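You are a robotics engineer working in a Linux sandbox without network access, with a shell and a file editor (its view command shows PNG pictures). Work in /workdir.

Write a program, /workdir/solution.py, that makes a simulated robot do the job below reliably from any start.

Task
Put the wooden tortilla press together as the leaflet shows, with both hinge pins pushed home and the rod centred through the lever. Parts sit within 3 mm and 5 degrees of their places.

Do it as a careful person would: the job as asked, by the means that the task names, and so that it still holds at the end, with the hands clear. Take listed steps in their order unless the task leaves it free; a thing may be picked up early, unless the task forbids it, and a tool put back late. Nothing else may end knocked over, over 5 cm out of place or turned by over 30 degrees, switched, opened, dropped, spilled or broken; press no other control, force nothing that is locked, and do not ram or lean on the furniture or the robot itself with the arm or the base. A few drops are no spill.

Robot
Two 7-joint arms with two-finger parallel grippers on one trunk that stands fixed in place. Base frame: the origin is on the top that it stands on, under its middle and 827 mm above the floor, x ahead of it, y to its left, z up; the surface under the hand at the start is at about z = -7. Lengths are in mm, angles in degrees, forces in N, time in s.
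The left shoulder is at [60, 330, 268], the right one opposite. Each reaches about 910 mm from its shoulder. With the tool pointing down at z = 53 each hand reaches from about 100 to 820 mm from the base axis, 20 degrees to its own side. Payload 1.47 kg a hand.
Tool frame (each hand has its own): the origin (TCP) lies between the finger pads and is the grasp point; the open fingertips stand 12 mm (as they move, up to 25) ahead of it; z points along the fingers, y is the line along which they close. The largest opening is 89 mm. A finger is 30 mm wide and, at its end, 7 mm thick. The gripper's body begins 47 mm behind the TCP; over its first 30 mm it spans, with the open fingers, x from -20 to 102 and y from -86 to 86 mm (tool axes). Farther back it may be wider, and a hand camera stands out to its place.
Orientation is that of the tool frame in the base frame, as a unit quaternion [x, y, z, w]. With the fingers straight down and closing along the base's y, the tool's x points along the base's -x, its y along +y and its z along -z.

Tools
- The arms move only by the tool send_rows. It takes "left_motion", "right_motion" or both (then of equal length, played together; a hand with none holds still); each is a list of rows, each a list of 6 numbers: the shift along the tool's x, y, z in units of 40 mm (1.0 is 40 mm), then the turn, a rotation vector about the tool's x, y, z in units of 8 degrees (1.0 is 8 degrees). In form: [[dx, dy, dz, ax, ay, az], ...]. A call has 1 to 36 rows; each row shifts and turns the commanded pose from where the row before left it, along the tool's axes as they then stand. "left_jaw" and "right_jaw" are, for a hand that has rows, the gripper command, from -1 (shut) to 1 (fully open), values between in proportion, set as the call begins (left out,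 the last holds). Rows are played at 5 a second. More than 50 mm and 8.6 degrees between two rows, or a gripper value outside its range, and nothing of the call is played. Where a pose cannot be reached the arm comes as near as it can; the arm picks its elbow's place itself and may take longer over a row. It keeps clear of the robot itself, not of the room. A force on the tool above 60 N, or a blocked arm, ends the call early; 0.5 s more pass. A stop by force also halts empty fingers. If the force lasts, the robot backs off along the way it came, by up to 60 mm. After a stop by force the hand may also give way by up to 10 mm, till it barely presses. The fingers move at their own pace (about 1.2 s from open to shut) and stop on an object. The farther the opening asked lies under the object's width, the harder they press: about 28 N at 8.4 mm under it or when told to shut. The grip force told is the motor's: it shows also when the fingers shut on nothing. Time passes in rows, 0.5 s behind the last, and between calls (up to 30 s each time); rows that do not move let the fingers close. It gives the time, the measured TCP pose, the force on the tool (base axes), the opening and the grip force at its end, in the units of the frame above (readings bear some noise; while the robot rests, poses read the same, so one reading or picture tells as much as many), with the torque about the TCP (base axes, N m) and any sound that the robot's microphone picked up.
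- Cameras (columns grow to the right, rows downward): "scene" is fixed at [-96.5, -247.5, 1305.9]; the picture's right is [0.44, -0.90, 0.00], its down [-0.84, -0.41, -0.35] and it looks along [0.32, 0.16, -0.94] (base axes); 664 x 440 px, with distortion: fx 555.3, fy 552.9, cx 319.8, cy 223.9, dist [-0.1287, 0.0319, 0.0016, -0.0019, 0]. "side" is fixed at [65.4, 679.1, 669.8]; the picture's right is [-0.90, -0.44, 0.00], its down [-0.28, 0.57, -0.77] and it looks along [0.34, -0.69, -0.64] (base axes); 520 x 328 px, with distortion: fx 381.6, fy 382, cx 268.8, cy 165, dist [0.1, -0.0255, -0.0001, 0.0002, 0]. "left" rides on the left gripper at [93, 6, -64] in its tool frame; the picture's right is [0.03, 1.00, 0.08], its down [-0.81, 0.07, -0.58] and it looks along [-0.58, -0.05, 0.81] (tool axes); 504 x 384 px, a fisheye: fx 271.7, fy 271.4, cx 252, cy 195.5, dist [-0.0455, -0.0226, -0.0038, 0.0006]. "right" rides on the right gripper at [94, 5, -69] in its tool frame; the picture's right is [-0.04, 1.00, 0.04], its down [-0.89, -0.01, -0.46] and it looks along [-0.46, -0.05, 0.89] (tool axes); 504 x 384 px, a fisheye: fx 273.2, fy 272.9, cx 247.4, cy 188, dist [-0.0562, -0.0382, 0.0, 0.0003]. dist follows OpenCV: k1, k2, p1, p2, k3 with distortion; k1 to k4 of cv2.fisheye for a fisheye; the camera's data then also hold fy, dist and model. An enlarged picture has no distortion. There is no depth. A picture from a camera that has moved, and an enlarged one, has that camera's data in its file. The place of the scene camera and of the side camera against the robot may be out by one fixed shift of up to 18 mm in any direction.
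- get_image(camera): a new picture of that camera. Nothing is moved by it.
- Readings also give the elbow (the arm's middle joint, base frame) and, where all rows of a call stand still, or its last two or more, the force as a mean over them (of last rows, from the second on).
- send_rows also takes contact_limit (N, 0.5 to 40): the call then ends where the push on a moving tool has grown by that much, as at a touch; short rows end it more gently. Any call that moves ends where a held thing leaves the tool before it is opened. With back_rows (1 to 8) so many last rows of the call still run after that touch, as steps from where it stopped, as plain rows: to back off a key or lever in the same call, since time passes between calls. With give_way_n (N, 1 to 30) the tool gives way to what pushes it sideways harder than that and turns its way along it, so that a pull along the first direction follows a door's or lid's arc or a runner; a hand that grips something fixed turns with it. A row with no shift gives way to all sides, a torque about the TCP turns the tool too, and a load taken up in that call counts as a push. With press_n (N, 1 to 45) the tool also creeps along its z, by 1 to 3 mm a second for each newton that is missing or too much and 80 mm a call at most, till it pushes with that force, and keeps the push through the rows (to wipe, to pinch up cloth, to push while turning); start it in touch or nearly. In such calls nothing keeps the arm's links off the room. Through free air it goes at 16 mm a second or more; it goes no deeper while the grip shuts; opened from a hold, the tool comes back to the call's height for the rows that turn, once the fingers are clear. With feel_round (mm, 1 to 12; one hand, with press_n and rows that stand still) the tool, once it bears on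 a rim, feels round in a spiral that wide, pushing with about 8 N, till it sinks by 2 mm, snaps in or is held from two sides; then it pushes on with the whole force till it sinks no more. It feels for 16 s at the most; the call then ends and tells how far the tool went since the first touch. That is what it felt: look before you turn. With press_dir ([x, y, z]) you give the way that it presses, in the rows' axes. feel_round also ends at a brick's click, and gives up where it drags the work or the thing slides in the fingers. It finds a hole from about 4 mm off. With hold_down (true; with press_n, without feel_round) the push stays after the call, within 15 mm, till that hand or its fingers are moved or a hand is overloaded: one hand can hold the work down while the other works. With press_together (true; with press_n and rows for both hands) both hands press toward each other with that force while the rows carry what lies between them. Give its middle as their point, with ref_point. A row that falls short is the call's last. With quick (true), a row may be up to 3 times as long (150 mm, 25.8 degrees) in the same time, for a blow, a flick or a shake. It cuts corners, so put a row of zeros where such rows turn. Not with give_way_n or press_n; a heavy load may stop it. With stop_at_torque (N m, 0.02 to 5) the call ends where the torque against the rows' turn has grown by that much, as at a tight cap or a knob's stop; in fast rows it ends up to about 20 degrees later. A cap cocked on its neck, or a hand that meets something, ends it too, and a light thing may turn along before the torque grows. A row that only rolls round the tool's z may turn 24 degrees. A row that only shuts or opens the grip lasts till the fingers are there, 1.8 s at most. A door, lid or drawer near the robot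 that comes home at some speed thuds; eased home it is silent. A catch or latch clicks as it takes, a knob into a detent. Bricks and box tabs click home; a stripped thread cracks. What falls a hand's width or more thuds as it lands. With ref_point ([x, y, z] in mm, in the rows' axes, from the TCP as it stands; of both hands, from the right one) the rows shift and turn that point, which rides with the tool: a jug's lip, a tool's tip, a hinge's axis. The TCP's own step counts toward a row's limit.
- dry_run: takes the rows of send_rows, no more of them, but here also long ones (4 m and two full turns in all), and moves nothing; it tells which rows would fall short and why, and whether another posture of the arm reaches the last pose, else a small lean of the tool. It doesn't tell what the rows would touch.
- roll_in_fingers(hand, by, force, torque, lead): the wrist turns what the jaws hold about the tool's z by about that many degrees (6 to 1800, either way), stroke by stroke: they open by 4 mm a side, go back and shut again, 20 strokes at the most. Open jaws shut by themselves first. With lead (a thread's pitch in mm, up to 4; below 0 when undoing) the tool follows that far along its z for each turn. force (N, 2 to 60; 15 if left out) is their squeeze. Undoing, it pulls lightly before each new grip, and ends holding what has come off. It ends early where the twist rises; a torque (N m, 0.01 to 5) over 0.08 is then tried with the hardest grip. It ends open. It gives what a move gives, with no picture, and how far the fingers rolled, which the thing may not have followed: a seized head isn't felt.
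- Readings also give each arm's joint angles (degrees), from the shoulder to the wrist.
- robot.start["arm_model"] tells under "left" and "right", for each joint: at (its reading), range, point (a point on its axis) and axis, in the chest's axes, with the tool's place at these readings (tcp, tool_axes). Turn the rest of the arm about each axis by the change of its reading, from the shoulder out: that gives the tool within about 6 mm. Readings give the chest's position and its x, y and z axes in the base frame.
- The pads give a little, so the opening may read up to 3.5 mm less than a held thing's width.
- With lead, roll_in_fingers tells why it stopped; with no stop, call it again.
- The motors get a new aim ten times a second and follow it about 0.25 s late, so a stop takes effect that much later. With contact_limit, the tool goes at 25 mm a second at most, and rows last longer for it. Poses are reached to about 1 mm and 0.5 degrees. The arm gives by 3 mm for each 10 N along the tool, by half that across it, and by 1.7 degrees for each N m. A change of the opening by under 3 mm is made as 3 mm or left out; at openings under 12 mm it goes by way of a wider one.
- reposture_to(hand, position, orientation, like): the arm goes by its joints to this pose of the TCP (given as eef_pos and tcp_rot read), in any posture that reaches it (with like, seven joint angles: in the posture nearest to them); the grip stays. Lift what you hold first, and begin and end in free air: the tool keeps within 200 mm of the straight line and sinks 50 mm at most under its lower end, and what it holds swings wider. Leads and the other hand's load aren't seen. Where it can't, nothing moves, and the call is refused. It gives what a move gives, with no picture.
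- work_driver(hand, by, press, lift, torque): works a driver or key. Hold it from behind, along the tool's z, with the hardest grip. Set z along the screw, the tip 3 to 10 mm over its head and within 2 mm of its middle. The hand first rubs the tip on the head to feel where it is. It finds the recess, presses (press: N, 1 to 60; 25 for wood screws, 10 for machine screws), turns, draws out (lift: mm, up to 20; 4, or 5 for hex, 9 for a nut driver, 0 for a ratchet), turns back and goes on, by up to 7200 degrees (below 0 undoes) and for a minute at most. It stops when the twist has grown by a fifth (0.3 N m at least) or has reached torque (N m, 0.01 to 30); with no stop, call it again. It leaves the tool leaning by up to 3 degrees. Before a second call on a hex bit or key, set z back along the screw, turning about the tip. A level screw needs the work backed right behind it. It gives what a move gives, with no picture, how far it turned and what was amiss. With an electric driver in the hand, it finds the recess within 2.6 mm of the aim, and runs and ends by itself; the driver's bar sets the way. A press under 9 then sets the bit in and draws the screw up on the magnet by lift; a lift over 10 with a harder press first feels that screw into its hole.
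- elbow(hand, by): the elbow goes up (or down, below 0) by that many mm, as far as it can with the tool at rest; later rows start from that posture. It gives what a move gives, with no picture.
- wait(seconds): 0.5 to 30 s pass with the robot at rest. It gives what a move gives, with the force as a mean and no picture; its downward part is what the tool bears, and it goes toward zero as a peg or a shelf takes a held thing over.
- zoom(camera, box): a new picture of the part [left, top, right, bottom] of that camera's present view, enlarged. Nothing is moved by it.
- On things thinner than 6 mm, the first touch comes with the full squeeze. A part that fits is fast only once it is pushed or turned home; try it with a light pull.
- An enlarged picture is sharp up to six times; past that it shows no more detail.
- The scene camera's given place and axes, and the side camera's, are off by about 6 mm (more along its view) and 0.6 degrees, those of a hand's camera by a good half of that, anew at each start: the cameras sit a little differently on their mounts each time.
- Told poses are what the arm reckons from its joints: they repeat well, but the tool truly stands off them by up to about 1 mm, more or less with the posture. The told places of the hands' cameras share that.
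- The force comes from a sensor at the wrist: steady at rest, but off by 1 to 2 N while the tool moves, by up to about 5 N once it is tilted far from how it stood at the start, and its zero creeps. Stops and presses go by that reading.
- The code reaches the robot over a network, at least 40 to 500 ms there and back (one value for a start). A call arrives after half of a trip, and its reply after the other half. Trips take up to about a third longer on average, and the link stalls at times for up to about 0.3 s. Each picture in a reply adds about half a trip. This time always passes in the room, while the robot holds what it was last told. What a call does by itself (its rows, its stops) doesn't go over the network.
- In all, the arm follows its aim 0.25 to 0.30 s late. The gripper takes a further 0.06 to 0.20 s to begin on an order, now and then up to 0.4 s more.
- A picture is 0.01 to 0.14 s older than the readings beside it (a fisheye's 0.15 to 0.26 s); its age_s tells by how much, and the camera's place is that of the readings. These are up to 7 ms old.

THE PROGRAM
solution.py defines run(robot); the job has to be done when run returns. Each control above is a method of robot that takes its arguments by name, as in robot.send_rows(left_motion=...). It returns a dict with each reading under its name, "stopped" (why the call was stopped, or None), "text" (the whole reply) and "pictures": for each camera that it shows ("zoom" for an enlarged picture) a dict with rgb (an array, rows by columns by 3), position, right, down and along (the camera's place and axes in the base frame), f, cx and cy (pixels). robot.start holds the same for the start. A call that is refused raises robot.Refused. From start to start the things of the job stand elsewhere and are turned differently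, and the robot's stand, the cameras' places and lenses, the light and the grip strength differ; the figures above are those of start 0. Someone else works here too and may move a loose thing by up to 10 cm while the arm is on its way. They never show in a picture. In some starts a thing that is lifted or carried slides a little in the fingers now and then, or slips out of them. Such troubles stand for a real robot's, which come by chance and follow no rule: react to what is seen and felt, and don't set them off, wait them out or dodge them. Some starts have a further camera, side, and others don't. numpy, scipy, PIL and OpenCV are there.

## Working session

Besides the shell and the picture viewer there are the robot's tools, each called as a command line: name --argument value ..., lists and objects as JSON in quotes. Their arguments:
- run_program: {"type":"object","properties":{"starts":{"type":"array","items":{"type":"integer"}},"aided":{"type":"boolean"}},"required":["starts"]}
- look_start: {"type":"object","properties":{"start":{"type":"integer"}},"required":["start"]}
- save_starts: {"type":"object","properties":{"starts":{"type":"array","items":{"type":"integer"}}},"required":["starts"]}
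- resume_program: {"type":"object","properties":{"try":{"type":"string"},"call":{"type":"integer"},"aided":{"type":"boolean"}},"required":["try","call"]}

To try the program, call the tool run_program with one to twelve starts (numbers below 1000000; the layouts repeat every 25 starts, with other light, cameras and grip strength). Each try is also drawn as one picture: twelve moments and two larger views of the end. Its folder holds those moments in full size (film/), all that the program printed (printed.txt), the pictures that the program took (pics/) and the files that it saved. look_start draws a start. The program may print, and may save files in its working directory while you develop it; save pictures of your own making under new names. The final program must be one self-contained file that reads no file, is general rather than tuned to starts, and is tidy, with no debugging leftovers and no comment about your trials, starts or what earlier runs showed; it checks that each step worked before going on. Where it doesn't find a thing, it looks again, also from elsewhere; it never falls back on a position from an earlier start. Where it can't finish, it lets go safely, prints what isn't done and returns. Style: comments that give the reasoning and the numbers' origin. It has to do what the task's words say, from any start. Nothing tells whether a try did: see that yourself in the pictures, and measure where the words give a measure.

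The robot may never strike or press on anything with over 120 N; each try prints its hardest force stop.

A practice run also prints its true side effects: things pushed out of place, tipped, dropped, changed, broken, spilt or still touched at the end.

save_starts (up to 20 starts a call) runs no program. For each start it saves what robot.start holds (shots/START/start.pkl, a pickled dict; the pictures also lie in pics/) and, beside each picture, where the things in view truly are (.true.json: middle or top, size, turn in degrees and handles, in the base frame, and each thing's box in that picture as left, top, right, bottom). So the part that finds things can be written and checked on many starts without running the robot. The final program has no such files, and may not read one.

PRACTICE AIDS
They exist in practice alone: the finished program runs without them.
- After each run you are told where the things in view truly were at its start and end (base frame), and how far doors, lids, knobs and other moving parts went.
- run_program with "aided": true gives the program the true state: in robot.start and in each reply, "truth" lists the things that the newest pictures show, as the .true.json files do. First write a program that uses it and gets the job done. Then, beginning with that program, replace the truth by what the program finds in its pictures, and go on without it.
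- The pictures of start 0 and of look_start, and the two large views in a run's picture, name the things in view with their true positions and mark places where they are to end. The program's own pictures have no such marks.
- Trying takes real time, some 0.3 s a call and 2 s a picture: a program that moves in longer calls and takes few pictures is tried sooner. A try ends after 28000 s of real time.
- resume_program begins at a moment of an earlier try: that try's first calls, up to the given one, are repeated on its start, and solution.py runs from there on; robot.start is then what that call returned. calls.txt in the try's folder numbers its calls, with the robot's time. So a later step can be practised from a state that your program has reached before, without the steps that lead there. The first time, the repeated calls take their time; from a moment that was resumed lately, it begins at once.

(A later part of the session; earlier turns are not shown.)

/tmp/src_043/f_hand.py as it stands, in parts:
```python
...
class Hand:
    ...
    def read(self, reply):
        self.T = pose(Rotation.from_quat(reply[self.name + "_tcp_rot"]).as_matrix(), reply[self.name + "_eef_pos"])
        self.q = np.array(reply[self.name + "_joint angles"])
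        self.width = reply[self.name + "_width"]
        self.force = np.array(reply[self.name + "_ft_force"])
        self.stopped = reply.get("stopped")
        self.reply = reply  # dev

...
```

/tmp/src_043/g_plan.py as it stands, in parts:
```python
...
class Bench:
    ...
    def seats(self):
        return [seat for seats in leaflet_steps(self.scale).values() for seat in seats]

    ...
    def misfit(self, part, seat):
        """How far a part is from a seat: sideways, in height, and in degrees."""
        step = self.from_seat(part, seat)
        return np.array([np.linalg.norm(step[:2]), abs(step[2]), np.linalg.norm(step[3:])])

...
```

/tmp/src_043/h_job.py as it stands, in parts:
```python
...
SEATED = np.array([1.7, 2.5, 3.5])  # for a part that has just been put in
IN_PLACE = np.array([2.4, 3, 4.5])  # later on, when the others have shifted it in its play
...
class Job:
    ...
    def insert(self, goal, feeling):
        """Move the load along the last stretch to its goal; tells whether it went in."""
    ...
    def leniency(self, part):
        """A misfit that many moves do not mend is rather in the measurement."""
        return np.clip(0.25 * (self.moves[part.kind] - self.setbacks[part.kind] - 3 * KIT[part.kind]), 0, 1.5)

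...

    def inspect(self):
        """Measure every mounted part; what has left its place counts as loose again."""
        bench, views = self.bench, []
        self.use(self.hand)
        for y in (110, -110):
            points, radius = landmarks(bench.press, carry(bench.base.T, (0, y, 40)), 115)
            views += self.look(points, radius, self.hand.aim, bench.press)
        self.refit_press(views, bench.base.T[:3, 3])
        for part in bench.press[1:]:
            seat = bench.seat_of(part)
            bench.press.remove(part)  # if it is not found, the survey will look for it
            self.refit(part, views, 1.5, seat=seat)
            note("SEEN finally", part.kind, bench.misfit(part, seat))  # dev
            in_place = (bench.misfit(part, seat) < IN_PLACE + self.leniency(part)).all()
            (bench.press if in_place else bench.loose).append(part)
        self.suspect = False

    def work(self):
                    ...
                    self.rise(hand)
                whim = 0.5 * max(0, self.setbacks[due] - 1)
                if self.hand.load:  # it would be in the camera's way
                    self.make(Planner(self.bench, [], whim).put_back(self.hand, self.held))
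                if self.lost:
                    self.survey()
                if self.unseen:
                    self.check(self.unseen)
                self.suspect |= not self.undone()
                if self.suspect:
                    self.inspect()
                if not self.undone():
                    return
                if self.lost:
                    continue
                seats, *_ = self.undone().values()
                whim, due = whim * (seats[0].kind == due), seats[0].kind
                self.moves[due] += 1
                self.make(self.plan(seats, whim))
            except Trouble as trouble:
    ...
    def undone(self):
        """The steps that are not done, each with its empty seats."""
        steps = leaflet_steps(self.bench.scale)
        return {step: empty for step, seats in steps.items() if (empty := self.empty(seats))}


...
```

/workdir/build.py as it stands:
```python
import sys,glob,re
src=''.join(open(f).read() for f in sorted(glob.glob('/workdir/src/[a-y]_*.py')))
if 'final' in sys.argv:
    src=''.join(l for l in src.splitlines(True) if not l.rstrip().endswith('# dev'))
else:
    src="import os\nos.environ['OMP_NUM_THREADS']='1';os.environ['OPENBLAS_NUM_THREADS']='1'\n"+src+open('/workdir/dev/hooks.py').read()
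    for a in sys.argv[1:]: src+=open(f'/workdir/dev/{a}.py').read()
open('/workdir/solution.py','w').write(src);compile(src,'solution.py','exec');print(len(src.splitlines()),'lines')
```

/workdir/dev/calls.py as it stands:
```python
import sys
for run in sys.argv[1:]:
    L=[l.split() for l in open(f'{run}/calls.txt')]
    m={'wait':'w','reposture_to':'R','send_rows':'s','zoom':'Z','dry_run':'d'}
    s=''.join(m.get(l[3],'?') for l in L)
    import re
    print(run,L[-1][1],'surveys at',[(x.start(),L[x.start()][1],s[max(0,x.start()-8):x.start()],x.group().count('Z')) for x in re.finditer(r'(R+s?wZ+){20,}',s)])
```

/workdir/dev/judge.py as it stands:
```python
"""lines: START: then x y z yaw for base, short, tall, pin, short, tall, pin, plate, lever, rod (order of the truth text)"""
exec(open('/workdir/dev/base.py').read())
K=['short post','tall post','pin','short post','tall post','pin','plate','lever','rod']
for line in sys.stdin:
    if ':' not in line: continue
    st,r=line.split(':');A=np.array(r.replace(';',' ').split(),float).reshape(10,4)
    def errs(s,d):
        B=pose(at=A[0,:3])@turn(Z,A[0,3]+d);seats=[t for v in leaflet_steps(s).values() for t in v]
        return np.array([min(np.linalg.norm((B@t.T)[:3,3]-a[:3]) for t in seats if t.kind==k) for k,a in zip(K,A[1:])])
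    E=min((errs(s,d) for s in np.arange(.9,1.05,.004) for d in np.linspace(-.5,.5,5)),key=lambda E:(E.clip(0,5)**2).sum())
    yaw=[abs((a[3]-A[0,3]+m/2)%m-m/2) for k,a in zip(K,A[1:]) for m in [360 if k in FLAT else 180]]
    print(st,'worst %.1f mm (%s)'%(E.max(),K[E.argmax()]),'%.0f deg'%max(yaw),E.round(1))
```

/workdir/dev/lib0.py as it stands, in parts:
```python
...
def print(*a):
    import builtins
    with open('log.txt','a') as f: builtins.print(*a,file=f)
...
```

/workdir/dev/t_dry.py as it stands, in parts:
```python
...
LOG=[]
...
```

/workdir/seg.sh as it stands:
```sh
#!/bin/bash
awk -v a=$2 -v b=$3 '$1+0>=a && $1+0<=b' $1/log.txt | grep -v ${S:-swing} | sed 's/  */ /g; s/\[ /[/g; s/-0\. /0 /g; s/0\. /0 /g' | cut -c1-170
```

```bash
cd /workdir && python - <<'E'
import glob,re,numpy as np,collections
D=collections.defaultdict(list)
for f in sorted(glob.glob('runs/03[6-9]_*/log.txt')+glob.glob('runs/04*/log.txt')):
    L=[l for l in open(f) if 'SEEN finally' in l][-9:]
    if 'DONE []' not in open(f).read(): continue
    for l in L:
        k=l.split('finally ')[1].split(' [')[0];v=np.array(l.split('[')[1].strip(']\n ').split(),float);D[k].append(v)
        if np.hypot(*v[:2])>1.9: print(f,k,v)
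for k,v in D.items():
    v=np.array(v);d=np.hypot(v[:,0],v[:,1]);print(k,len(v),'dist mean %.2f p95 %.2f max %.2f'%(d.mean(),np.percentile(d,95),d.max()),'deg max',v[:,2].max())
E
S='-E swing|pic' bash seg.sh runs/044_start172 1660 1727 | cut -c1-150; S='-E swing' bash seg.sh runs/044_start180 1645 1666 | cut -c1-150; grep "cand lever" runs/044_start180/log.txt
```

```text
runs/036_start109/log.txt pin [2.3  0.   0.09]
runs/037_start12/log.txt pin [2.16 0.   0.28]
runs/038_start23/log.txt lever [2.11 0.   0.54]
runs/039_start112/log.txt rod [2.1  0.07 0.39]
runs/039_start136/log.txt pin [2.01 0.04 0.45]
runs/041_start158/log.txt pin [1.95 0.   0.03]
runs/041_start162/log.txt pin [2.04 0.   0.27]
runs/041_start163/log.txt lever [2.11 0.19 0.54]
runs/041_start197/log.txt lever [2.01 0.   0.51]
runs/044_start173/log.txt tall post [0.33 1.89 0.58]
runs/044_start173/log.txt lever [1.85 2.49 0.59]
short post 112 dist mean 0.74 p95 1.25 max 1.64 deg max 3.32
plate 56 dist mean 0.75 p95 1.40 max 1.62 deg max 0.62
pin 112 dist mean 1.00 p95 1.87 max 2.30 deg max 1.84
tall post 112 dist mean 0.57 p95 1.09 max 1.92 deg max 1.09
lever 56 dist mean 1.04 p95 2.03 max 3.10 deg max 1.2
rod 56 dist mean 0.82 p95 1.39 max 2.10 deg max 1.11
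1663 glide l [-0.1 0 70.4 0 0 0 ] err [-0.05 0.14 0.46 0.04 0.17 0.03] F [-0.2 0.4 0.6] w 48.5 None 854.5
1666 refit tall post 3 0.81 1.0 [-0.03 -0.13 -0.35 0 -0.05 0.04]
1667 glide l [-0.1 0.1 7.3 0 0.1 0 ] err [0.06 -0.08 0.02 0.15 0.15 0.07] F [-0.3 0.4 0.7] w 48.5 None 857.4
1670 glide l [-0.1 0 48.4 0 0 0 ] err [-0.08 -0.05 0.17 0.04 0.11 0.07] F [-0.3 0.4 0.7] w 48.5 None 860.1
1673 jaws 0 32.0 28.1 [-0.3 0.4 0.9] 861.7
1676 glide l [0.3 0 -126.2 0 0 0 ] err [0.5 -0.39 -0.04 0.15 0.15 0.07] F [-0.3 0.5 0 ] w 32.0 None 863.7
1686 in hand tall post 0.19 1.0 [-0.01 -0.07 7.97 0.01 -8. 0 ]
1686 TROUBLE Trouble('the tall post has turned in the fingers')
1692 MOVE tall post left 0.29 [233.73 -196.14 68.6 ] -> [233.84 -196.06 45.02] False lean 0 0 [-0.08 0 23.58] [1. 0 0.] 0
1700 in hand tall post 0.24 0.999 [0.11 -0.15 6.49 0.08 -8.91 -0.09]
1704 glide l [0 0 0 0 0 0.] err [0.39 0.08 0.07 -0.07 -0.03 -0.04] F [-0.3 0.5 0.4] w 32.0 None 879.5
1711 glide l [-0.5 0 114.2 0 0 0 ] err [0.85 -0.5 -18.1 -0.07 -0.03 -0.15] F [-0.2 0.4 0.5] w 32.3 nd): the force on the tool changed by as muc 884.5
1713 glide l [-0.2 0 34.1 0 0 0 ] err [0.23 0 -33.7 -0.07 -0.03 -0.04] F [-0.2 0.5 0.9] w 32.3 d): the force on the tool changed by as much 886.2
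1715 jaws 42.3 41.9 0.0 [-0.2 0.3 0.7] 887.4
1717 glide l [0.2 0 -35. 0 0 0 ] err [0.28 0.25 0.3 -0.07 -0.03 -0.04] F [-0.2 0.4 0.8] w 41.9 None 889.4
1718 glide l [0.1 0 -19.4 0 0 0 ] err [0.08 0 0.29 -0.07 -0.03 -0.04] F [0.1 0.5 0.4] w 41.9 None 890.3
1721 jaws 89.0 88.8 0.2 [-0.2 0.4 0.8] 893.5
1724 jaws 89.0 88.8 0.1 [-0.3 0 1.1] 896.9
1726 refit tall post 2 0.05 1.0 [-3.25 2.79 0.07 -0.01 0 0.02]
1726 TROUBLE Lost('the tall post is not where it was')
1647 jaws 89.0 88.8 0.2 [-0.5 -0.6 -0.4] 883.7
1649 refit press 2 0.78 [-0.32 -0.13 0.28 0 0 0.05]
1650 pic 67
1650 base alone 0.9 [0.05 0.24 -0.12 0 0 -0.05]
1657 jaws 89.0 88.8 0.0 [-0.4 -0.5 -0.5] 891.2
1662 jaws 89.0 88.8 0.1 [-0.6 -0.5 -0.6] 895.9
1665 refit lever 2 -0.04 -1.0 [5.52 -0.27 -2.93 -0.62 0.1 -1.72]
1665 pic 68
1665 TROUBLE Lost('the lever is not where it was')
 408   cand lever 1 1.31 0.78 0.53 1.0 False [ 404.87 -131.07   16.36] [0. 0. 1.]
1801   cand lever 1 1.31 0.79 0.53 1.0 False [ 320.21 -127.48   16.26] [0. 0. 1.]
```

```bash
cd /workdir && python - <<'E'
import sys;sys.path.insert(0,'/workdir');from sub import *
sub('src/h_job.py',('''    def inspect(self):
        """Measure every mounted part; what has left its place counts as loose again."""
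''','''    def inspect(self, latest):
        """Measure every mounted part, the `latest` kind strictly; what has left its place counts as loose again."""
'''),('''            in_place = (bench.misfit(part, seat) < IN_PLACE + self.leniency(part)).all()
            (bench.press if in_place else bench.loose).append(part)
''','''            limits = (SEATED if part.kind == latest else IN_PLACE) + self.leniency(part)
            (bench.press if (bench.misfit(part, seat) < limits).all() else bench.loose).append(part)
'''),('''                self.suspect |= not self.undone()
                if self.suspect:
                    self.inspect()
''','''                # The push on the second pin may shove the plate over, and the first pin out with it.
                to_come = [seats[0].kind for seats in self.undone().values()]
                self.suspect |= not to_come or due == "pin" and due not in to_come
                if self.suspect:
                    self.inspect(due)
'''))
E
grep -n "inspect" src/*.py dev/t_dry.py; sed -n 20,62p dev/t_dry.py
```

```text
src/h_job.py:43:        self.suspect = False  # whether the mounted parts have to be inspected before the next move
src/h_job.py:522:    def inspect(self, latest):
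src/h_job.py:558:                    self.inspect(due)
    if width is not None: h.width=width
def _jaws(h,w): h.width=getattr(h,'expect',0) if w==0 else w; h.expect=0 if w==0 else getattr(h,'expect',0)
Hand.swing=_swing;Hand.glide=_glide;Hand.jaws=_jaws;Hand.rest=lambda h:0;Hand.reaches=lambda h,p:True
Hand.views=lambda h,p,r:[V(h.T@h.mount)]
def _drive(h,g,m): h.glide(g); return 0
Hand.drive=_drive
Hand.press=lambda h,way,f,*a,**o: h.glide(raised(h.aim,-8 if f>5 else 8))
Job.refit=Job.refit_press=Job.glance=lambda *a,**k:0
def _rl(j):
    hand,load=j.hand,j.hand.load
    points = carry(load.T, load.shape.outline(carry(inv(load.T), hand.mount[:3, 3]))[:, :3])
    a=hidden(points,hand.mount[:3,3],[p.at(inv(hand.T)@p.T) for p in j.bench.press+j.bench.loose]).mean()
    if a>0.08: print('    hidden',load.kind,round(a,2))
    return True
Job.refit_load=_rl
def _survey(j):
    for h in j.hands: h.mount_score=1
    aside=next(j.asides)
    n=[len(j.overview(h,aside)) for h in (j.hand,j.bench.other(j.hand))]
    if min(n)<9: print('    overview',n)
    j.lost,j.unseen=False,None
Job.survey=_survey
_slide=Job.slide
def _slide2(j,m): _slide(j,m); m.part.T=m.goal.T
Job.slide=_slide2
_take=Job.take
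def _take2(j,m): m.hand.expect=m.grasp.width; _take(j,m)
Job.take=_take2
_post=Route.postures;RT=[]
def _post2(r):
    t=time.time()
    try: w=_post(r);RT.append((time.time()-t,len(w)));return w
    except NoWay: RT.append((time.time()-t,0));raise
Route.postures=_post2
def dry(j):
    RT.clear();LOG.clear();t=time.time()
    try: j.work()
    except Trouble as e: print('    GAVE UP',e)
    R=np.array(RT)
    print('   undone',list(j.undone()),f'{time.time()-t:.0f}s routes {len(R)} {R[:,0].sum():.0f}s max {R[:,0].max():.1f}s legs',np.bincount(R[:,1].astype(int)),' '.join(f'{l[1][:2]}{l[2][0].upper()}{l[3]:.0f}{"" if l[7] else "s"}' for l in LOG if l[0]=='MOVE'),flush=True)
if __name__=='__main__':
  for st in map(int,sys.argv[1:]):
    print('start',st,flush=True);dry(setup(st))
```

```bash
cd /workdir && python - <<'E'
import sys;sys.path.insert(0,'/workdir');from sub import *
sub('src/h_job.py',('''                # The push on the second pin may shove the plate over, and the first pin out with it.
                to_come = [seats[0].kind for seats in self.undone().values()]
                self.suspect |= not to_come or due == "pin" and due not in to_come
''','''                    # The push on the second pin may shove the plate over, and the first pin out with it.
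                    self.suspect |= due == "pin" and all(seats[0].kind != due for seats in self.undone().values())
                self.suspect |= not self.undone()
'''))
E
cat >> dev/t_dry.py <<'E'
    print('   inspections',sum(l[0]=='SEEN finally' for l in LOG))
E
(python dev/t_dry.py 0 > /tmp/a.txt 2>&1 & python dev/t_dry.py 1 >/tmp/b.txt 2>&1; wait); cat /tmp/a.txt /tmp/b.txt; awk 'length>120 && !/# dev$/' src/*.py; sed -n 520,580p src/h_job.py
```

```text
start 0
   undone [] 73s routes 126 3s max 0.2s legs [  0 102  15   9] shR1 shL3 plR3 piL4 piL1 piR9 piR1 taR1 taL2 leL1 roL4 roL0
   inspections 14
start 1
      route took 24
   undone [] 58s routes 123 4s max 0.5s legs [  0 102   8  11   1   1] shR0 shL2 plR3 piL5 piL1 piL5 piL1 taR2 taR2 leR4 roR5 roR0
   inspections 14
            self.slide(move)

    def inspect(self, latest):
        """Measure every mounted part, the `latest` kind strictly; what has left its place counts as loose again."""
        bench, views = self.bench, []
        self.use(self.hand)
        for y in (110, -110):
            points, radius = landmarks(bench.press, carry(bench.base.T, (0, y, 40)), 115)
            views += self.look(points, radius, self.hand.aim, bench.press)
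        self.refit_press(views, bench.base.T[:3, 3])
        for part in bench.press[1:]:
            seat = bench.seat_of(part)
            bench.press.remove(part)  # if it is not found, the survey will look for it
            self.refit(part, views, 1.5, seat=seat)
            note("SEEN finally", part.kind, bench.misfit(part, seat))  # dev
            limits = (SEATED if part.kind == latest else IN_PLACE) + self.leniency(part)
            (bench.press if (bench.misfit(part, seat) < limits).all() else bench.loose).append(part)
        self.suspect = False

    def work(self):
        """Move by move through the leaflet, starting afresh from what the cameras show after each setback."""
        due = "base"
        while self.moves[due] <= MOST_MOVES:
            try:
                for hand in self.hands:
                    hand.rest()
                    self.rise(hand)
                whim = 0.5 * max(0, self.setbacks[due] - 1)
                if self.hand.load:  # it would be in the camera's way
                    self.make(Planner(self.bench, [], whim).put_back(self.hand, self.held))
                if self.lost:
                    self.survey()
                if self.unseen:
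                    self.check(self.unseen)
                    # The push on the second pin may shove the plate over, and the first pin out with it.
                    self.suspect |= due == "pin" and all(seats[0].kind != due for seats in self.undone().values())
                self.suspect |= not self.undone()
                if self.suspect:
                    self.inspect(due)
                if not self.undone():
                    return
                if self.lost:
                    continue
                seats, *_ = self.undone().values()
                whim, due = whim * (seats[0].kind == due), seats[0].kind
                self.moves[due] += 1
                self.make(self.plan(seats, whim))
            except Trouble as trouble:
                note("TROUBLE", repr(trouble))  # dev
                self.setbacks[due] += 1
                self.lost |= isinstance(trouble, Lost)
                self.suspect = self.setbacks[due] % 3 == 0
                if self.setbacks[due] > MOST_SETBACKS:
                    raise
        raise Trouble(f"the {due} does not get to its place")

    def withdraw(self):
        """Leave with empty hands, clear of the work. A load for which no place can be
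        planned is lowered where it is, till it bears."""
        hand = self.hand
        with contextlib.suppress(Trouble):
```

```bash
cd /workdir && rm -rf /tmp/src_045 && cp -r src /tmp/src_045 && python build.py final && grep -cE "note\(|show\(|keep_survey|traceback|open\(|pickle" solution.py; md5sum solution.py
```

```text
2535 lines
0
e25a47ea36e59ad08841402e80974afd  solution.py
```

run_program --starts '[186,187,188,189,190,191,192,193]'

```text
start 186: the program ran to its end; ended at 1840 s after 940 calls; force stops 0; side effects: none; picture: runs/045_start186/film.png
truly, at the start (base frame, mm): press base middle [331.0, 29.0, 13.0], turned -88.0 degrees; short hinge post middle [265.0, -251.0, 22.0], turned 47.0 degrees; tall lever post middle [416.0, -315.0, 42.0], turned -117.0 degrees; hinge pin middle [468.0, 175.0, 4.0], turned -136.0 degrees; short hinge post middle [505.0, -28.0, 12.0], turned 114.0 degrees; tall lever post middle [326.0, -262.0, 42.0], turned -127.0 degrees; hinge pin middle [176.0, -332.0, -3.0], turned 62.0 degrees; pressing plate middle [230.0, 263.0, 21.0], turned 11.0 degrees; press lever middle [355.0, -101.0, 10.0], turned 99.0 degrees; lever rod middle [230.0, -245.0, 12.0], turned -86.0 degrees; tortilla press leaflet middle [688.0, -17.0, 123.0], turned -74.0 degrees; tortilla press board middle [329.0, 23.0, 2.0], turned -86.0 degrees
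truly, at the end (base frame, mm): press base middle [333.0, 30.0, 13.0], turned -87.0 degrees; short hinge post middle [437.0, -29.0, 33.0], turned -88.0 degrees; tall lever post middle [228.0, 46.0, 53.0], turned -88.0 degrees; hinge pin middle [437.0, -26.0, 39.0], turned -88.0 degrees; short hinge post middle [431.0, 97.0, 33.0], turned -87.0 degrees; tall lever post middle [230.0, 4.0, 53.0], turned -87.0 degrees; hinge pin middle [431.0, 95.0, 39.0], turned 93.0 degrees; pressing plate middle [350.0, 30.0, 49.0], turned -87.0 degrees; press lever middle [333.0, 30.0, 80.0], turned -87.0 degrees; lever rod middle [230.0, 24.0, 80.0], turned -87.0 degrees

start 187: the program ran to its end; ended at 1102 s after 681 calls; force stops 0; side effects: none; picture: runs/045_start187/film.png
truly, at the start (base frame, mm): press base middle [368.0, 1.0, 21.0], turned -76.0 degrees; short hinge post middle [250.0, -358.0, 30.0], turned -75.0 degrees; tall lever post middle [542.0, -304.0, 42.0], turned 14.0 degrees; hinge pin middle [439.0, 143.0, 14.0], turned -176.0 degrees; short hinge post middle [551.0, -80.0, 11.0], turned -99.0 degrees; tall lever post middle [338.0, -358.0, 52.0], turned 161.0 degrees; hinge pin middle [418.0, -359.0, 14.0], turned -100.0 degrees; pressing plate middle [398.0, 278.0, 29.0], turned -175.0 degrees; press lever middle [298.0, -173.0, 17.0], turned 97.0 degrees; lever rod middle [241.0, -273.0, 20.0], turned -89.0 degrees; tortilla press leaflet middle [675.0, 11.0, 129.0], turned -91.0 degrees; tortilla press board middle [363.0, 3.0, 9.0], turned -89.0 degrees
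truly, at the end (base frame, mm): press base middle [370.0, -1.0, 21.0], turned -76.0 degrees; short hinge post middle [459.0, 88.0, 42.0], turned -76.0 degrees; tall lever post middle [259.0, -5.0, 63.0], turned -77.0 degrees; hinge pin middle [460.0, 86.0, 49.0], turned 103.0 degrees; short hinge post middle [490.0, -41.0, 42.0], turned 104.0 degrees; tall lever post middle [269.0, -48.0, 63.0], turned -77.0 degrees; hinge pin middle [490.0, -38.0, 49.0], turned -77.0 degrees; pressing plate middle [389.0, 3.0, 58.0], turned -76.0 degrees; press lever middle [369.0, -1.0, 92.0], turned -77.0 degrees; lever rod middle [263.0, -27.0, 91.0], turned -77.0 degrees

start 188: the program ran to its end; ended at 1223 s after 787 calls; force stops 0; side effects: none; picture: runs/045_start188/film.png
truly, at the start (base frame, mm): press base middle [346.0, -5.0, 15.0], turned -86.0 degrees; short hinge post middle [484.0, -235.0, 24.0], turned -82.0 degrees; tall lever post middle [478.0, -176.0, 46.0], turned 58.0 degrees; hinge pin middle [402.0, 268.0, 7.0], turned 14.0 degrees; short hinge post middle [407.0, -358.0, 24.0], turned 111.0 degrees; tall lever post middle [219.0, -312.0, 46.0], turned 132.0 degrees; hinge pin middle [361.0, -362.0, 7.0], turned -105.0 degrees; pressing plate middle [264.0, 234.0, 23.0], turned -14.0 degrees; press lever middle [305.0, -169.0, 11.0], turned 74.0 degrees; lever rod middle [245.0, -290.0, 14.0], turned -86.0 degrees; tortilla press leaflet middle [670.0, 2.0, 123.0], turned -87.0 degrees; tortilla press board middle [356.0, -4.0, 3.0], turned -86.0 degrees
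truly, at the end (base frame, mm): press base middle [346.0, -5.0, 15.0], turned -87.0 degrees; short hinge post middle [451.0, 69.0, 36.0], turned -86.0 degrees; tall lever post middle [234.0, 10.0, 58.0], turned 93.0 degrees; hinge pin middle [451.0, 67.0, 43.0], turned 94.0 degrees; short hinge post middle [460.0, -65.0, 36.0], turned -87.0 degrees; tall lever post middle [237.0, -35.0, 58.0], turned -86.0 degrees; hinge pin middle [460.0, -63.0, 43.0], turned -86.0 degrees; pressing plate middle [366.0, -3.0, 53.0], turned -86.0 degrees; press lever middle [345.0, -6.0, 86.0], turned -86.0 degrees; lever rod middle [236.0, -12.0, 86.0], turned -87.0 degrees

start 189: the program ran to its end; ended at 1279 s after 654 calls; force stops 0; side effects: none; picture: runs/045_start189/film.png
truly, at the start (base frame, mm): press base middle [400.0, 42.0, 19.0], turned 98.0 degrees; short hinge post middle [480.0, -277.0, 27.0], turned 123.0 degrees; tall lever post middle [410.0, -197.0, 49.0], turned 150.0 degrees; hinge pin middle [196.0, 122.0, 11.0], turned -79.0 degrees; short hinge post middle [407.0, -77.0, 27.0], turned -64.0 degrees; tall lever post middle [437.0, -306.0, 49.0], turned -25.0 degrees; hinge pin middle [321.0, -262.0, 11.0], turned 34.0 degrees; pressing plate middle [344.0, 292.0, 26.0], turned -94.0 degrees; press lever middle [363.0, -157.0, 15.0], turned 96.0 degrees; lever rod middle [234.0, -270.0, 17.0], turned 92.0 degrees; tortilla press board middle [351.0, 4.0, 6.0], turned -88.0 degrees; tortilla press leaflet middle [678.0, 25.0, 127.0], turned -84.0 degrees
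truly, at the end (base frame, mm): press base middle [399.0, 43.0, 19.0], turned 98.0 degrees; short hinge post middle [284.0, 93.0, 39.0], turned -82.0 degrees; tall lever post middle [510.0, 35.0, 60.0], turned 98.0 degrees; hinge pin middle [302.0, -35.0, 46.0], turned -83.0 degrees; short hinge post middle [302.0, -37.0, 39.0], turned -82.0 degrees; tall lever post middle [504.0, 79.0, 60.0], turned 98.0 degrees; hinge pin middle [285.0, 90.0, 46.0], turned 98.0 degrees; pressing plate middle [381.0, 40.0, 55.0], turned 98.0 degrees; press lever middle [400.0, 43.0, 88.0], turned 97.0 degrees; lever rod middle [507.0, 57.0, 88.0], turned 98.0 degrees

start 190: the program ran to its end; ended at 1226 s after 799 calls; force stops 0; side effects: none; picture: runs/045_start190/film.png
truly, at the start (base frame, mm): press base middle [349.0, -4.0, 21.0], turned -95.0 degrees; short hinge post middle [498.0, -237.0, 29.0], turned 147.0 degrees; tall lever post middle [243.0, -186.0, 50.0], turned -47.0 degrees; hinge pin middle [510.0, 101.0, 10.0], turned 110.0 degrees; short hinge post middle [176.0, -195.0, 20.0], turned -67.0 degrees; tall lever post middle [531.0, -171.0, 11.0], turned 32.0 degrees; hinge pin middle [403.0, -338.0, 13.0], turned -88.0 degrees; pressing plate middle [332.0, 295.0, 28.0], turned 36.0 degrees; press lever middle [334.0, -141.0, 17.0], turned 74.0 degrees; lever rod middle [222.0, -257.0, 20.0], turned 89.0 degrees; tortilla press leaflet middle [668.0, -110.0, 129.0], turned -87.0 degrees; tortilla press board middle [348.0, 10.0, 9.0], turned -91.0 degrees
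truly, at the end (base frame, mm): press base middle [349.0, -4.0, 21.0], turned -95.0 degrees; short hinge post middle [460.0, 51.0, 41.0], turned 85.0 degrees; tall lever post middle [240.0, -16.0, 62.0], turned -95.0 degrees; hinge pin middle [460.0, 48.0, 48.0], turned 85.0 degrees; short hinge post middle [448.0, -79.0, 41.0], turned -95.0 degrees; tall lever post middle [245.0, 27.0, 62.0], turned 85.0 degrees; hinge pin middle [448.0, -76.0, 47.0], turned -95.0 degrees; pressing plate middle [368.0, -5.0, 57.0], turned -95.0 degrees; press lever middle [348.0, -4.0, 90.0], turned -95.0 degrees; lever rod middle [242.0, 6.0, 89.0], turned 85.0 degrees

start 191: the program ran to its end; ended at 1016 s after 627 calls; force stops 0; side effects: none; picture: runs/045_start191/film.png
truly, at the start (base frame, mm): press base middle [314.0, 100.0, 23.0], turned -82.0 degrees; short hinge post middle [484.0, -174.0, 32.0], turned 156.0 degrees; tall lever post middle [368.0, -92.0, 54.0], turned 167.0 degrees; hinge pin middle [500.0, 204.0, 16.0], turned 35.0 degrees; short hinge post middle [481.0, -297.0, 32.0], turned -58.0 degrees; tall lever post middle [402.0, -150.0, 54.0], turned -108.0 degrees; hinge pin middle [283.0, -111.0, 16.0], turned -10.0 degrees; pressing plate middle [319.0, 344.0, 31.0], turned -84.0 degrees; press lever middle [325.0, -324.0, 19.0], turned -78.0 degrees; lever rod middle [281.0, -232.0, 22.0], turned 98.0 degrees; tortilla press board middle [370.0, 60.0, 11.0], turned -82.0 degrees; tortilla press leaflet middle [734.0, 65.0, 131.0], turned -85.0 degrees
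truly, at the end (base frame, mm): press base middle [314.0, 101.0, 23.0], turned -82.0 degrees; short hinge post middle [431.0, 50.0, 44.0], turned 97.0 degrees; tall lever post middle [201.0, 108.0, 66.0], turned -82.0 degrees; hinge pin middle [412.0, 180.0, 51.0], turned 98.0 degrees; short hinge post middle [412.0, 183.0, 44.0], turned 98.0 degrees; tall lever post middle [208.0, 63.0, 66.0], turned -82.0 degrees; hinge pin middle [431.0, 53.0, 51.0], turned -83.0 degrees; pressing plate middle [333.0, 104.0, 61.0], turned -82.0 degrees; press lever middle [313.0, 101.0, 95.0], turned -81.0 degrees; lever rod middle [204.0, 85.0, 94.0], turned -81.0 degrees

start 192: the program ran to its end; ended at 1601 s after 917 calls; force stops 0; side effects: none; picture: runs/045_start192/film.png
truly, at the start (base frame, mm): press base middle [316.0, -11.0, 23.0], turned -92.0 degrees; short hinge post middle [406.0, -280.0, 31.0], turned 72.0 degrees; tall lever post middle [425.0, -350.0, 52.0], turned 51.0 degrees; hinge pin middle [389.0, 127.0, 16.0], turned -155.0 degrees; short hinge post middle [322.0, -291.0, 31.0], turned -29.0 degrees; tall lever post middle [297.0, -361.0, 52.0], turned 176.0 degrees; hinge pin middle [269.0, -243.0, 16.0], turned 15.0 degrees; pressing plate middle [256.0, 311.0, 30.0], turned 98.0 degrees; press lever middle [366.0, -138.0, 19.0], turned -95.0 degrees; lever rod middle [205.0, -264.0, 22.0], turned -89.0 degrees; tortilla press leaflet middle [625.0, 59.0, 132.0], turned -89.0 degrees; tortilla press board middle [321.0, 0.0, 11.0], turned -89.0 degrees
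truly, at the end (base frame, mm): press base middle [317.0, -10.0, 23.0], turned -92.0 degrees; short hinge post middle [421.0, 50.0, 42.0], turned -92.0 degrees; tall lever post middle [213.0, 15.0, 63.0], turned -92.0 degrees; hinge pin middle [421.0, 47.0, 49.0], turned 88.0 degrees; short hinge post middle [417.0, -77.0, 42.0], turned -92.0 degrees; tall lever post middle [211.0, -27.0, 63.0], turned 88.0 degrees; hinge pin middle [417.0, -74.0, 49.0], turned -92.0 degrees; pressing plate middle [335.0, -10.0, 58.0], turned -92.0 degrees; press lever middle [316.0, -10.0, 90.0], turned -93.0 degrees; lever rod middle [212.0, -5.0, 89.0], turned 87.0 degrees

start 193: the program ran to its end; ended at 1614 s after 961 calls; force stops 0; side effects: none; picture: runs/045_start193/film.png
truly, at the start (base frame, mm): press base middle [316.0, 40.0, 24.0], turned -83.0 degrees; short hinge post middle [427.0, -144.0, 33.0], turned 75.0 degrees; tall lever post middle [521.0, -68.0, 54.0], turned -159.0 degrees; hinge pin middle [324.0, 161.0, 16.0], turned 16.0 degrees; short hinge post middle [461.0, -64.0, 33.0], turned 146.0 degrees; tall lever post middle [327.0, -235.0, 54.0], turned 61.0 degrees; hinge pin middle [321.0, -150.0, 16.0], turned 13.0 degrees; pressing plate middle [353.0, 301.0, 32.0], turned -172.0 degrees; press lever middle [309.0, -103.0, 20.0], turned 108.0 degrees; lever rod middle [273.0, -237.0, 23.0], turned 97.0 degrees; tortilla press board middle [367.0, 50.0, 12.0], turned -83.0 degrees; tortilla press leaflet middle [708.0, 5.0, 132.0], turned -94.0 degrees
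truly, at the end (base frame, mm): press base middle [318.0, 39.0, 24.0], turned -83.0 degrees; short hinge post middle [433.0, -14.0, 45.0], turned 96.0 degrees; tall lever post middle [207.0, 48.0, 66.0], turned 97.0 degrees; hinge pin middle [432.0, -11.0, 52.0], turned -84.0 degrees; short hinge post middle [417.0, 118.0, 45.0], turned 97.0 degrees; tall lever post middle [212.0, 3.0, 66.0], turned 97.0 degrees; hinge pin middle [417.0, 115.0, 52.0], turned 97.0 degrees; pressing plate middle [337.0, 41.0, 61.0], turned -83.0 degrees; press lever middle [317.0, 39.0, 94.0], turned -83.0 degrees; lever rod middle [209.0, 25.0, 94.0], turned 97.0 degrees
```

```bash
cd /workdir; md5sum solution.py runs/045_start186/solution.py; ls -d runs/04[5-9]*; python dev/judge.py <<'E'
186: 333 30 13 -87;437 -29 33 -88;228 46 53 -88;437 -26 39 -88;431 97 33 -87;230 4 53 -87;431 95 39 93;350 30 49 -87;333 30 80 -87;230 24 80 -87
187: 370 -1 21 -76;459 88 42 -76;259 -5 63 -77;460 86 49 103;490 -41 42 104;269 -48 63 -77;490 -38 49 -77;389 3 58 -76;369 -1 92 -77;263 -27 91 -77
188: 346 -5 15 -87;451 69 36 -86;234 10 58 93;451 67 43 94;460 -65 36 -87;237 -35 58 -86;460 -63 43 -86;366 -3 53 -86;345 -6 86 -86;236 -12 86 -87
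189: 399 43 19 98;284 93 39 -82;510 35 60 98;302 -35 46 -83;302 -37 39 -82;504 79 60 98;285 90 46 98;381 40 55 98;400 43 88 97;507 57 88 98
190: 349 -4 21 -95;460 51 41 85;240 -16 62 -95;460 48 48 85;448 -79 41 -95;245 27 62 85;448 -76 47 -95;368 -5 57 -95;348 -4 90 -95;242 6 89 85
191: 314 101 23 -82;431 50 44 97;201 108 66 -82;412 180 51 98;412 183 44 98;208 63 66 -82;431 53 51 -83;333 104 61 -82;313 101 95 -81;204 85 94 -81
192: 317 -10 23 -92;421 50 42 -92;213 15 63 -92;421 47 49 88;417 -77 42 -92;211 -27 63 88;417 -74 49 -92;335 -10 58 -92;316 -10 90 -93;212 -5 89 87
193: 318 39 24 -83;433 -14 45 96;207 48 66 97;432 -11 52 -84;417 118 45 97;212 3 66 97;417 115 52 97;337 41 61 -83;317 39 94 -83;209 25 94 97
E
for d in runs/045_*; do echo "$d: $(head -3 $d/printed.txt)"; done; python dev/calls.py runs/045_*
```

```text
e25a47ea36e59ad08841402e80974afd  solution.py
e25a47ea36e59ad08841402e80974afd  runs/045_start186/solution.py
runs/045_start186
runs/045_start187
runs/045_start188
runs/045_start189
runs/045_start190
runs/045_start191
runs/045_start192
runs/045_start193
186 worst 2.0 mm (plate) 1 deg [1.6 0.7 1.6 1.3 0.7 1.3 2.  1.7 1.1]
187 worst 1.1 mm (pin) 1 deg [0.9 0.5 0.7 0.9 0.2 1.1 0.6 1.1 1. ]
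188 worst 1.5 mm (pin) 1 deg [0.3 0.9 1.5 0.8 0.9 1.1 0.8 1.3 1.1]
189 worst 1.8 mm (pin) 1 deg [0.9 1.2 1.8 0.5 0.9 0.7 1.5 1.  1.2]
190 worst 1.5 mm (pin) 0 deg [0.2 0.4 0.3 0.7 0.8 1.5 0.8 0.7 1.1]
191 worst 1.2 mm (lever) 1 deg [0.8 0.9 0.9 0.5 0.6 0.6 0.8 1.2 0.6]
192 worst 2.0 mm (rod) 1 deg [1.  0.9 1.  0.7 1.5 0.8 1.  0.7 2. ]
193 worst 1.0 mm (pin) 1 deg [0.6 0.4 1.  0.5 0.7 0.6 0.6 0.8 1. ]
runs/045_start186: 
runs/045_start187: 
runs/045_start188: 
runs/045_start189: 
runs/045_start190: 
runs/045_start191: 
runs/045_start192: 
runs/045_start193: 
runs/045_start186 1839.4 surveys at [(2, '6.0', 'ww', 32), (274, '537.9', 'ssssRsww', 28)]
runs/045_start187 1101.6 surveys at [(2, '5.3', 'ww', 32)]
runs/045_start188 1222.8 surveys at [(2, '5.3', 'ww', 32), (155, '224.2', 'sdssRsww', 26)]
runs/045_start189 1278.4 surveys at [(2, '6.3', 'ww', 32)]
runs/045_start190 1225.9 surveys at [(2, '4.4', 'ww', 32), (508, '786.9', 'dsssssww', 26)]
runs/045_start191 1016.4 surveys at [(2, '5.7', 'ww', 32)]
runs/045_start192 1601.4 surveys at [(2, '5.4', 'ww', 32), (108, '164.2', 'Zsssssww', 28), (612, '1068.8', 'ssdsssww', 28)]
runs/045_start193 1614.0 surveys at [(2, '5.7', 'ww', 32), (196, '306.9', 'Zsssssww', 28), (628, '1065.9', 'Zsssssww', 28)]
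```

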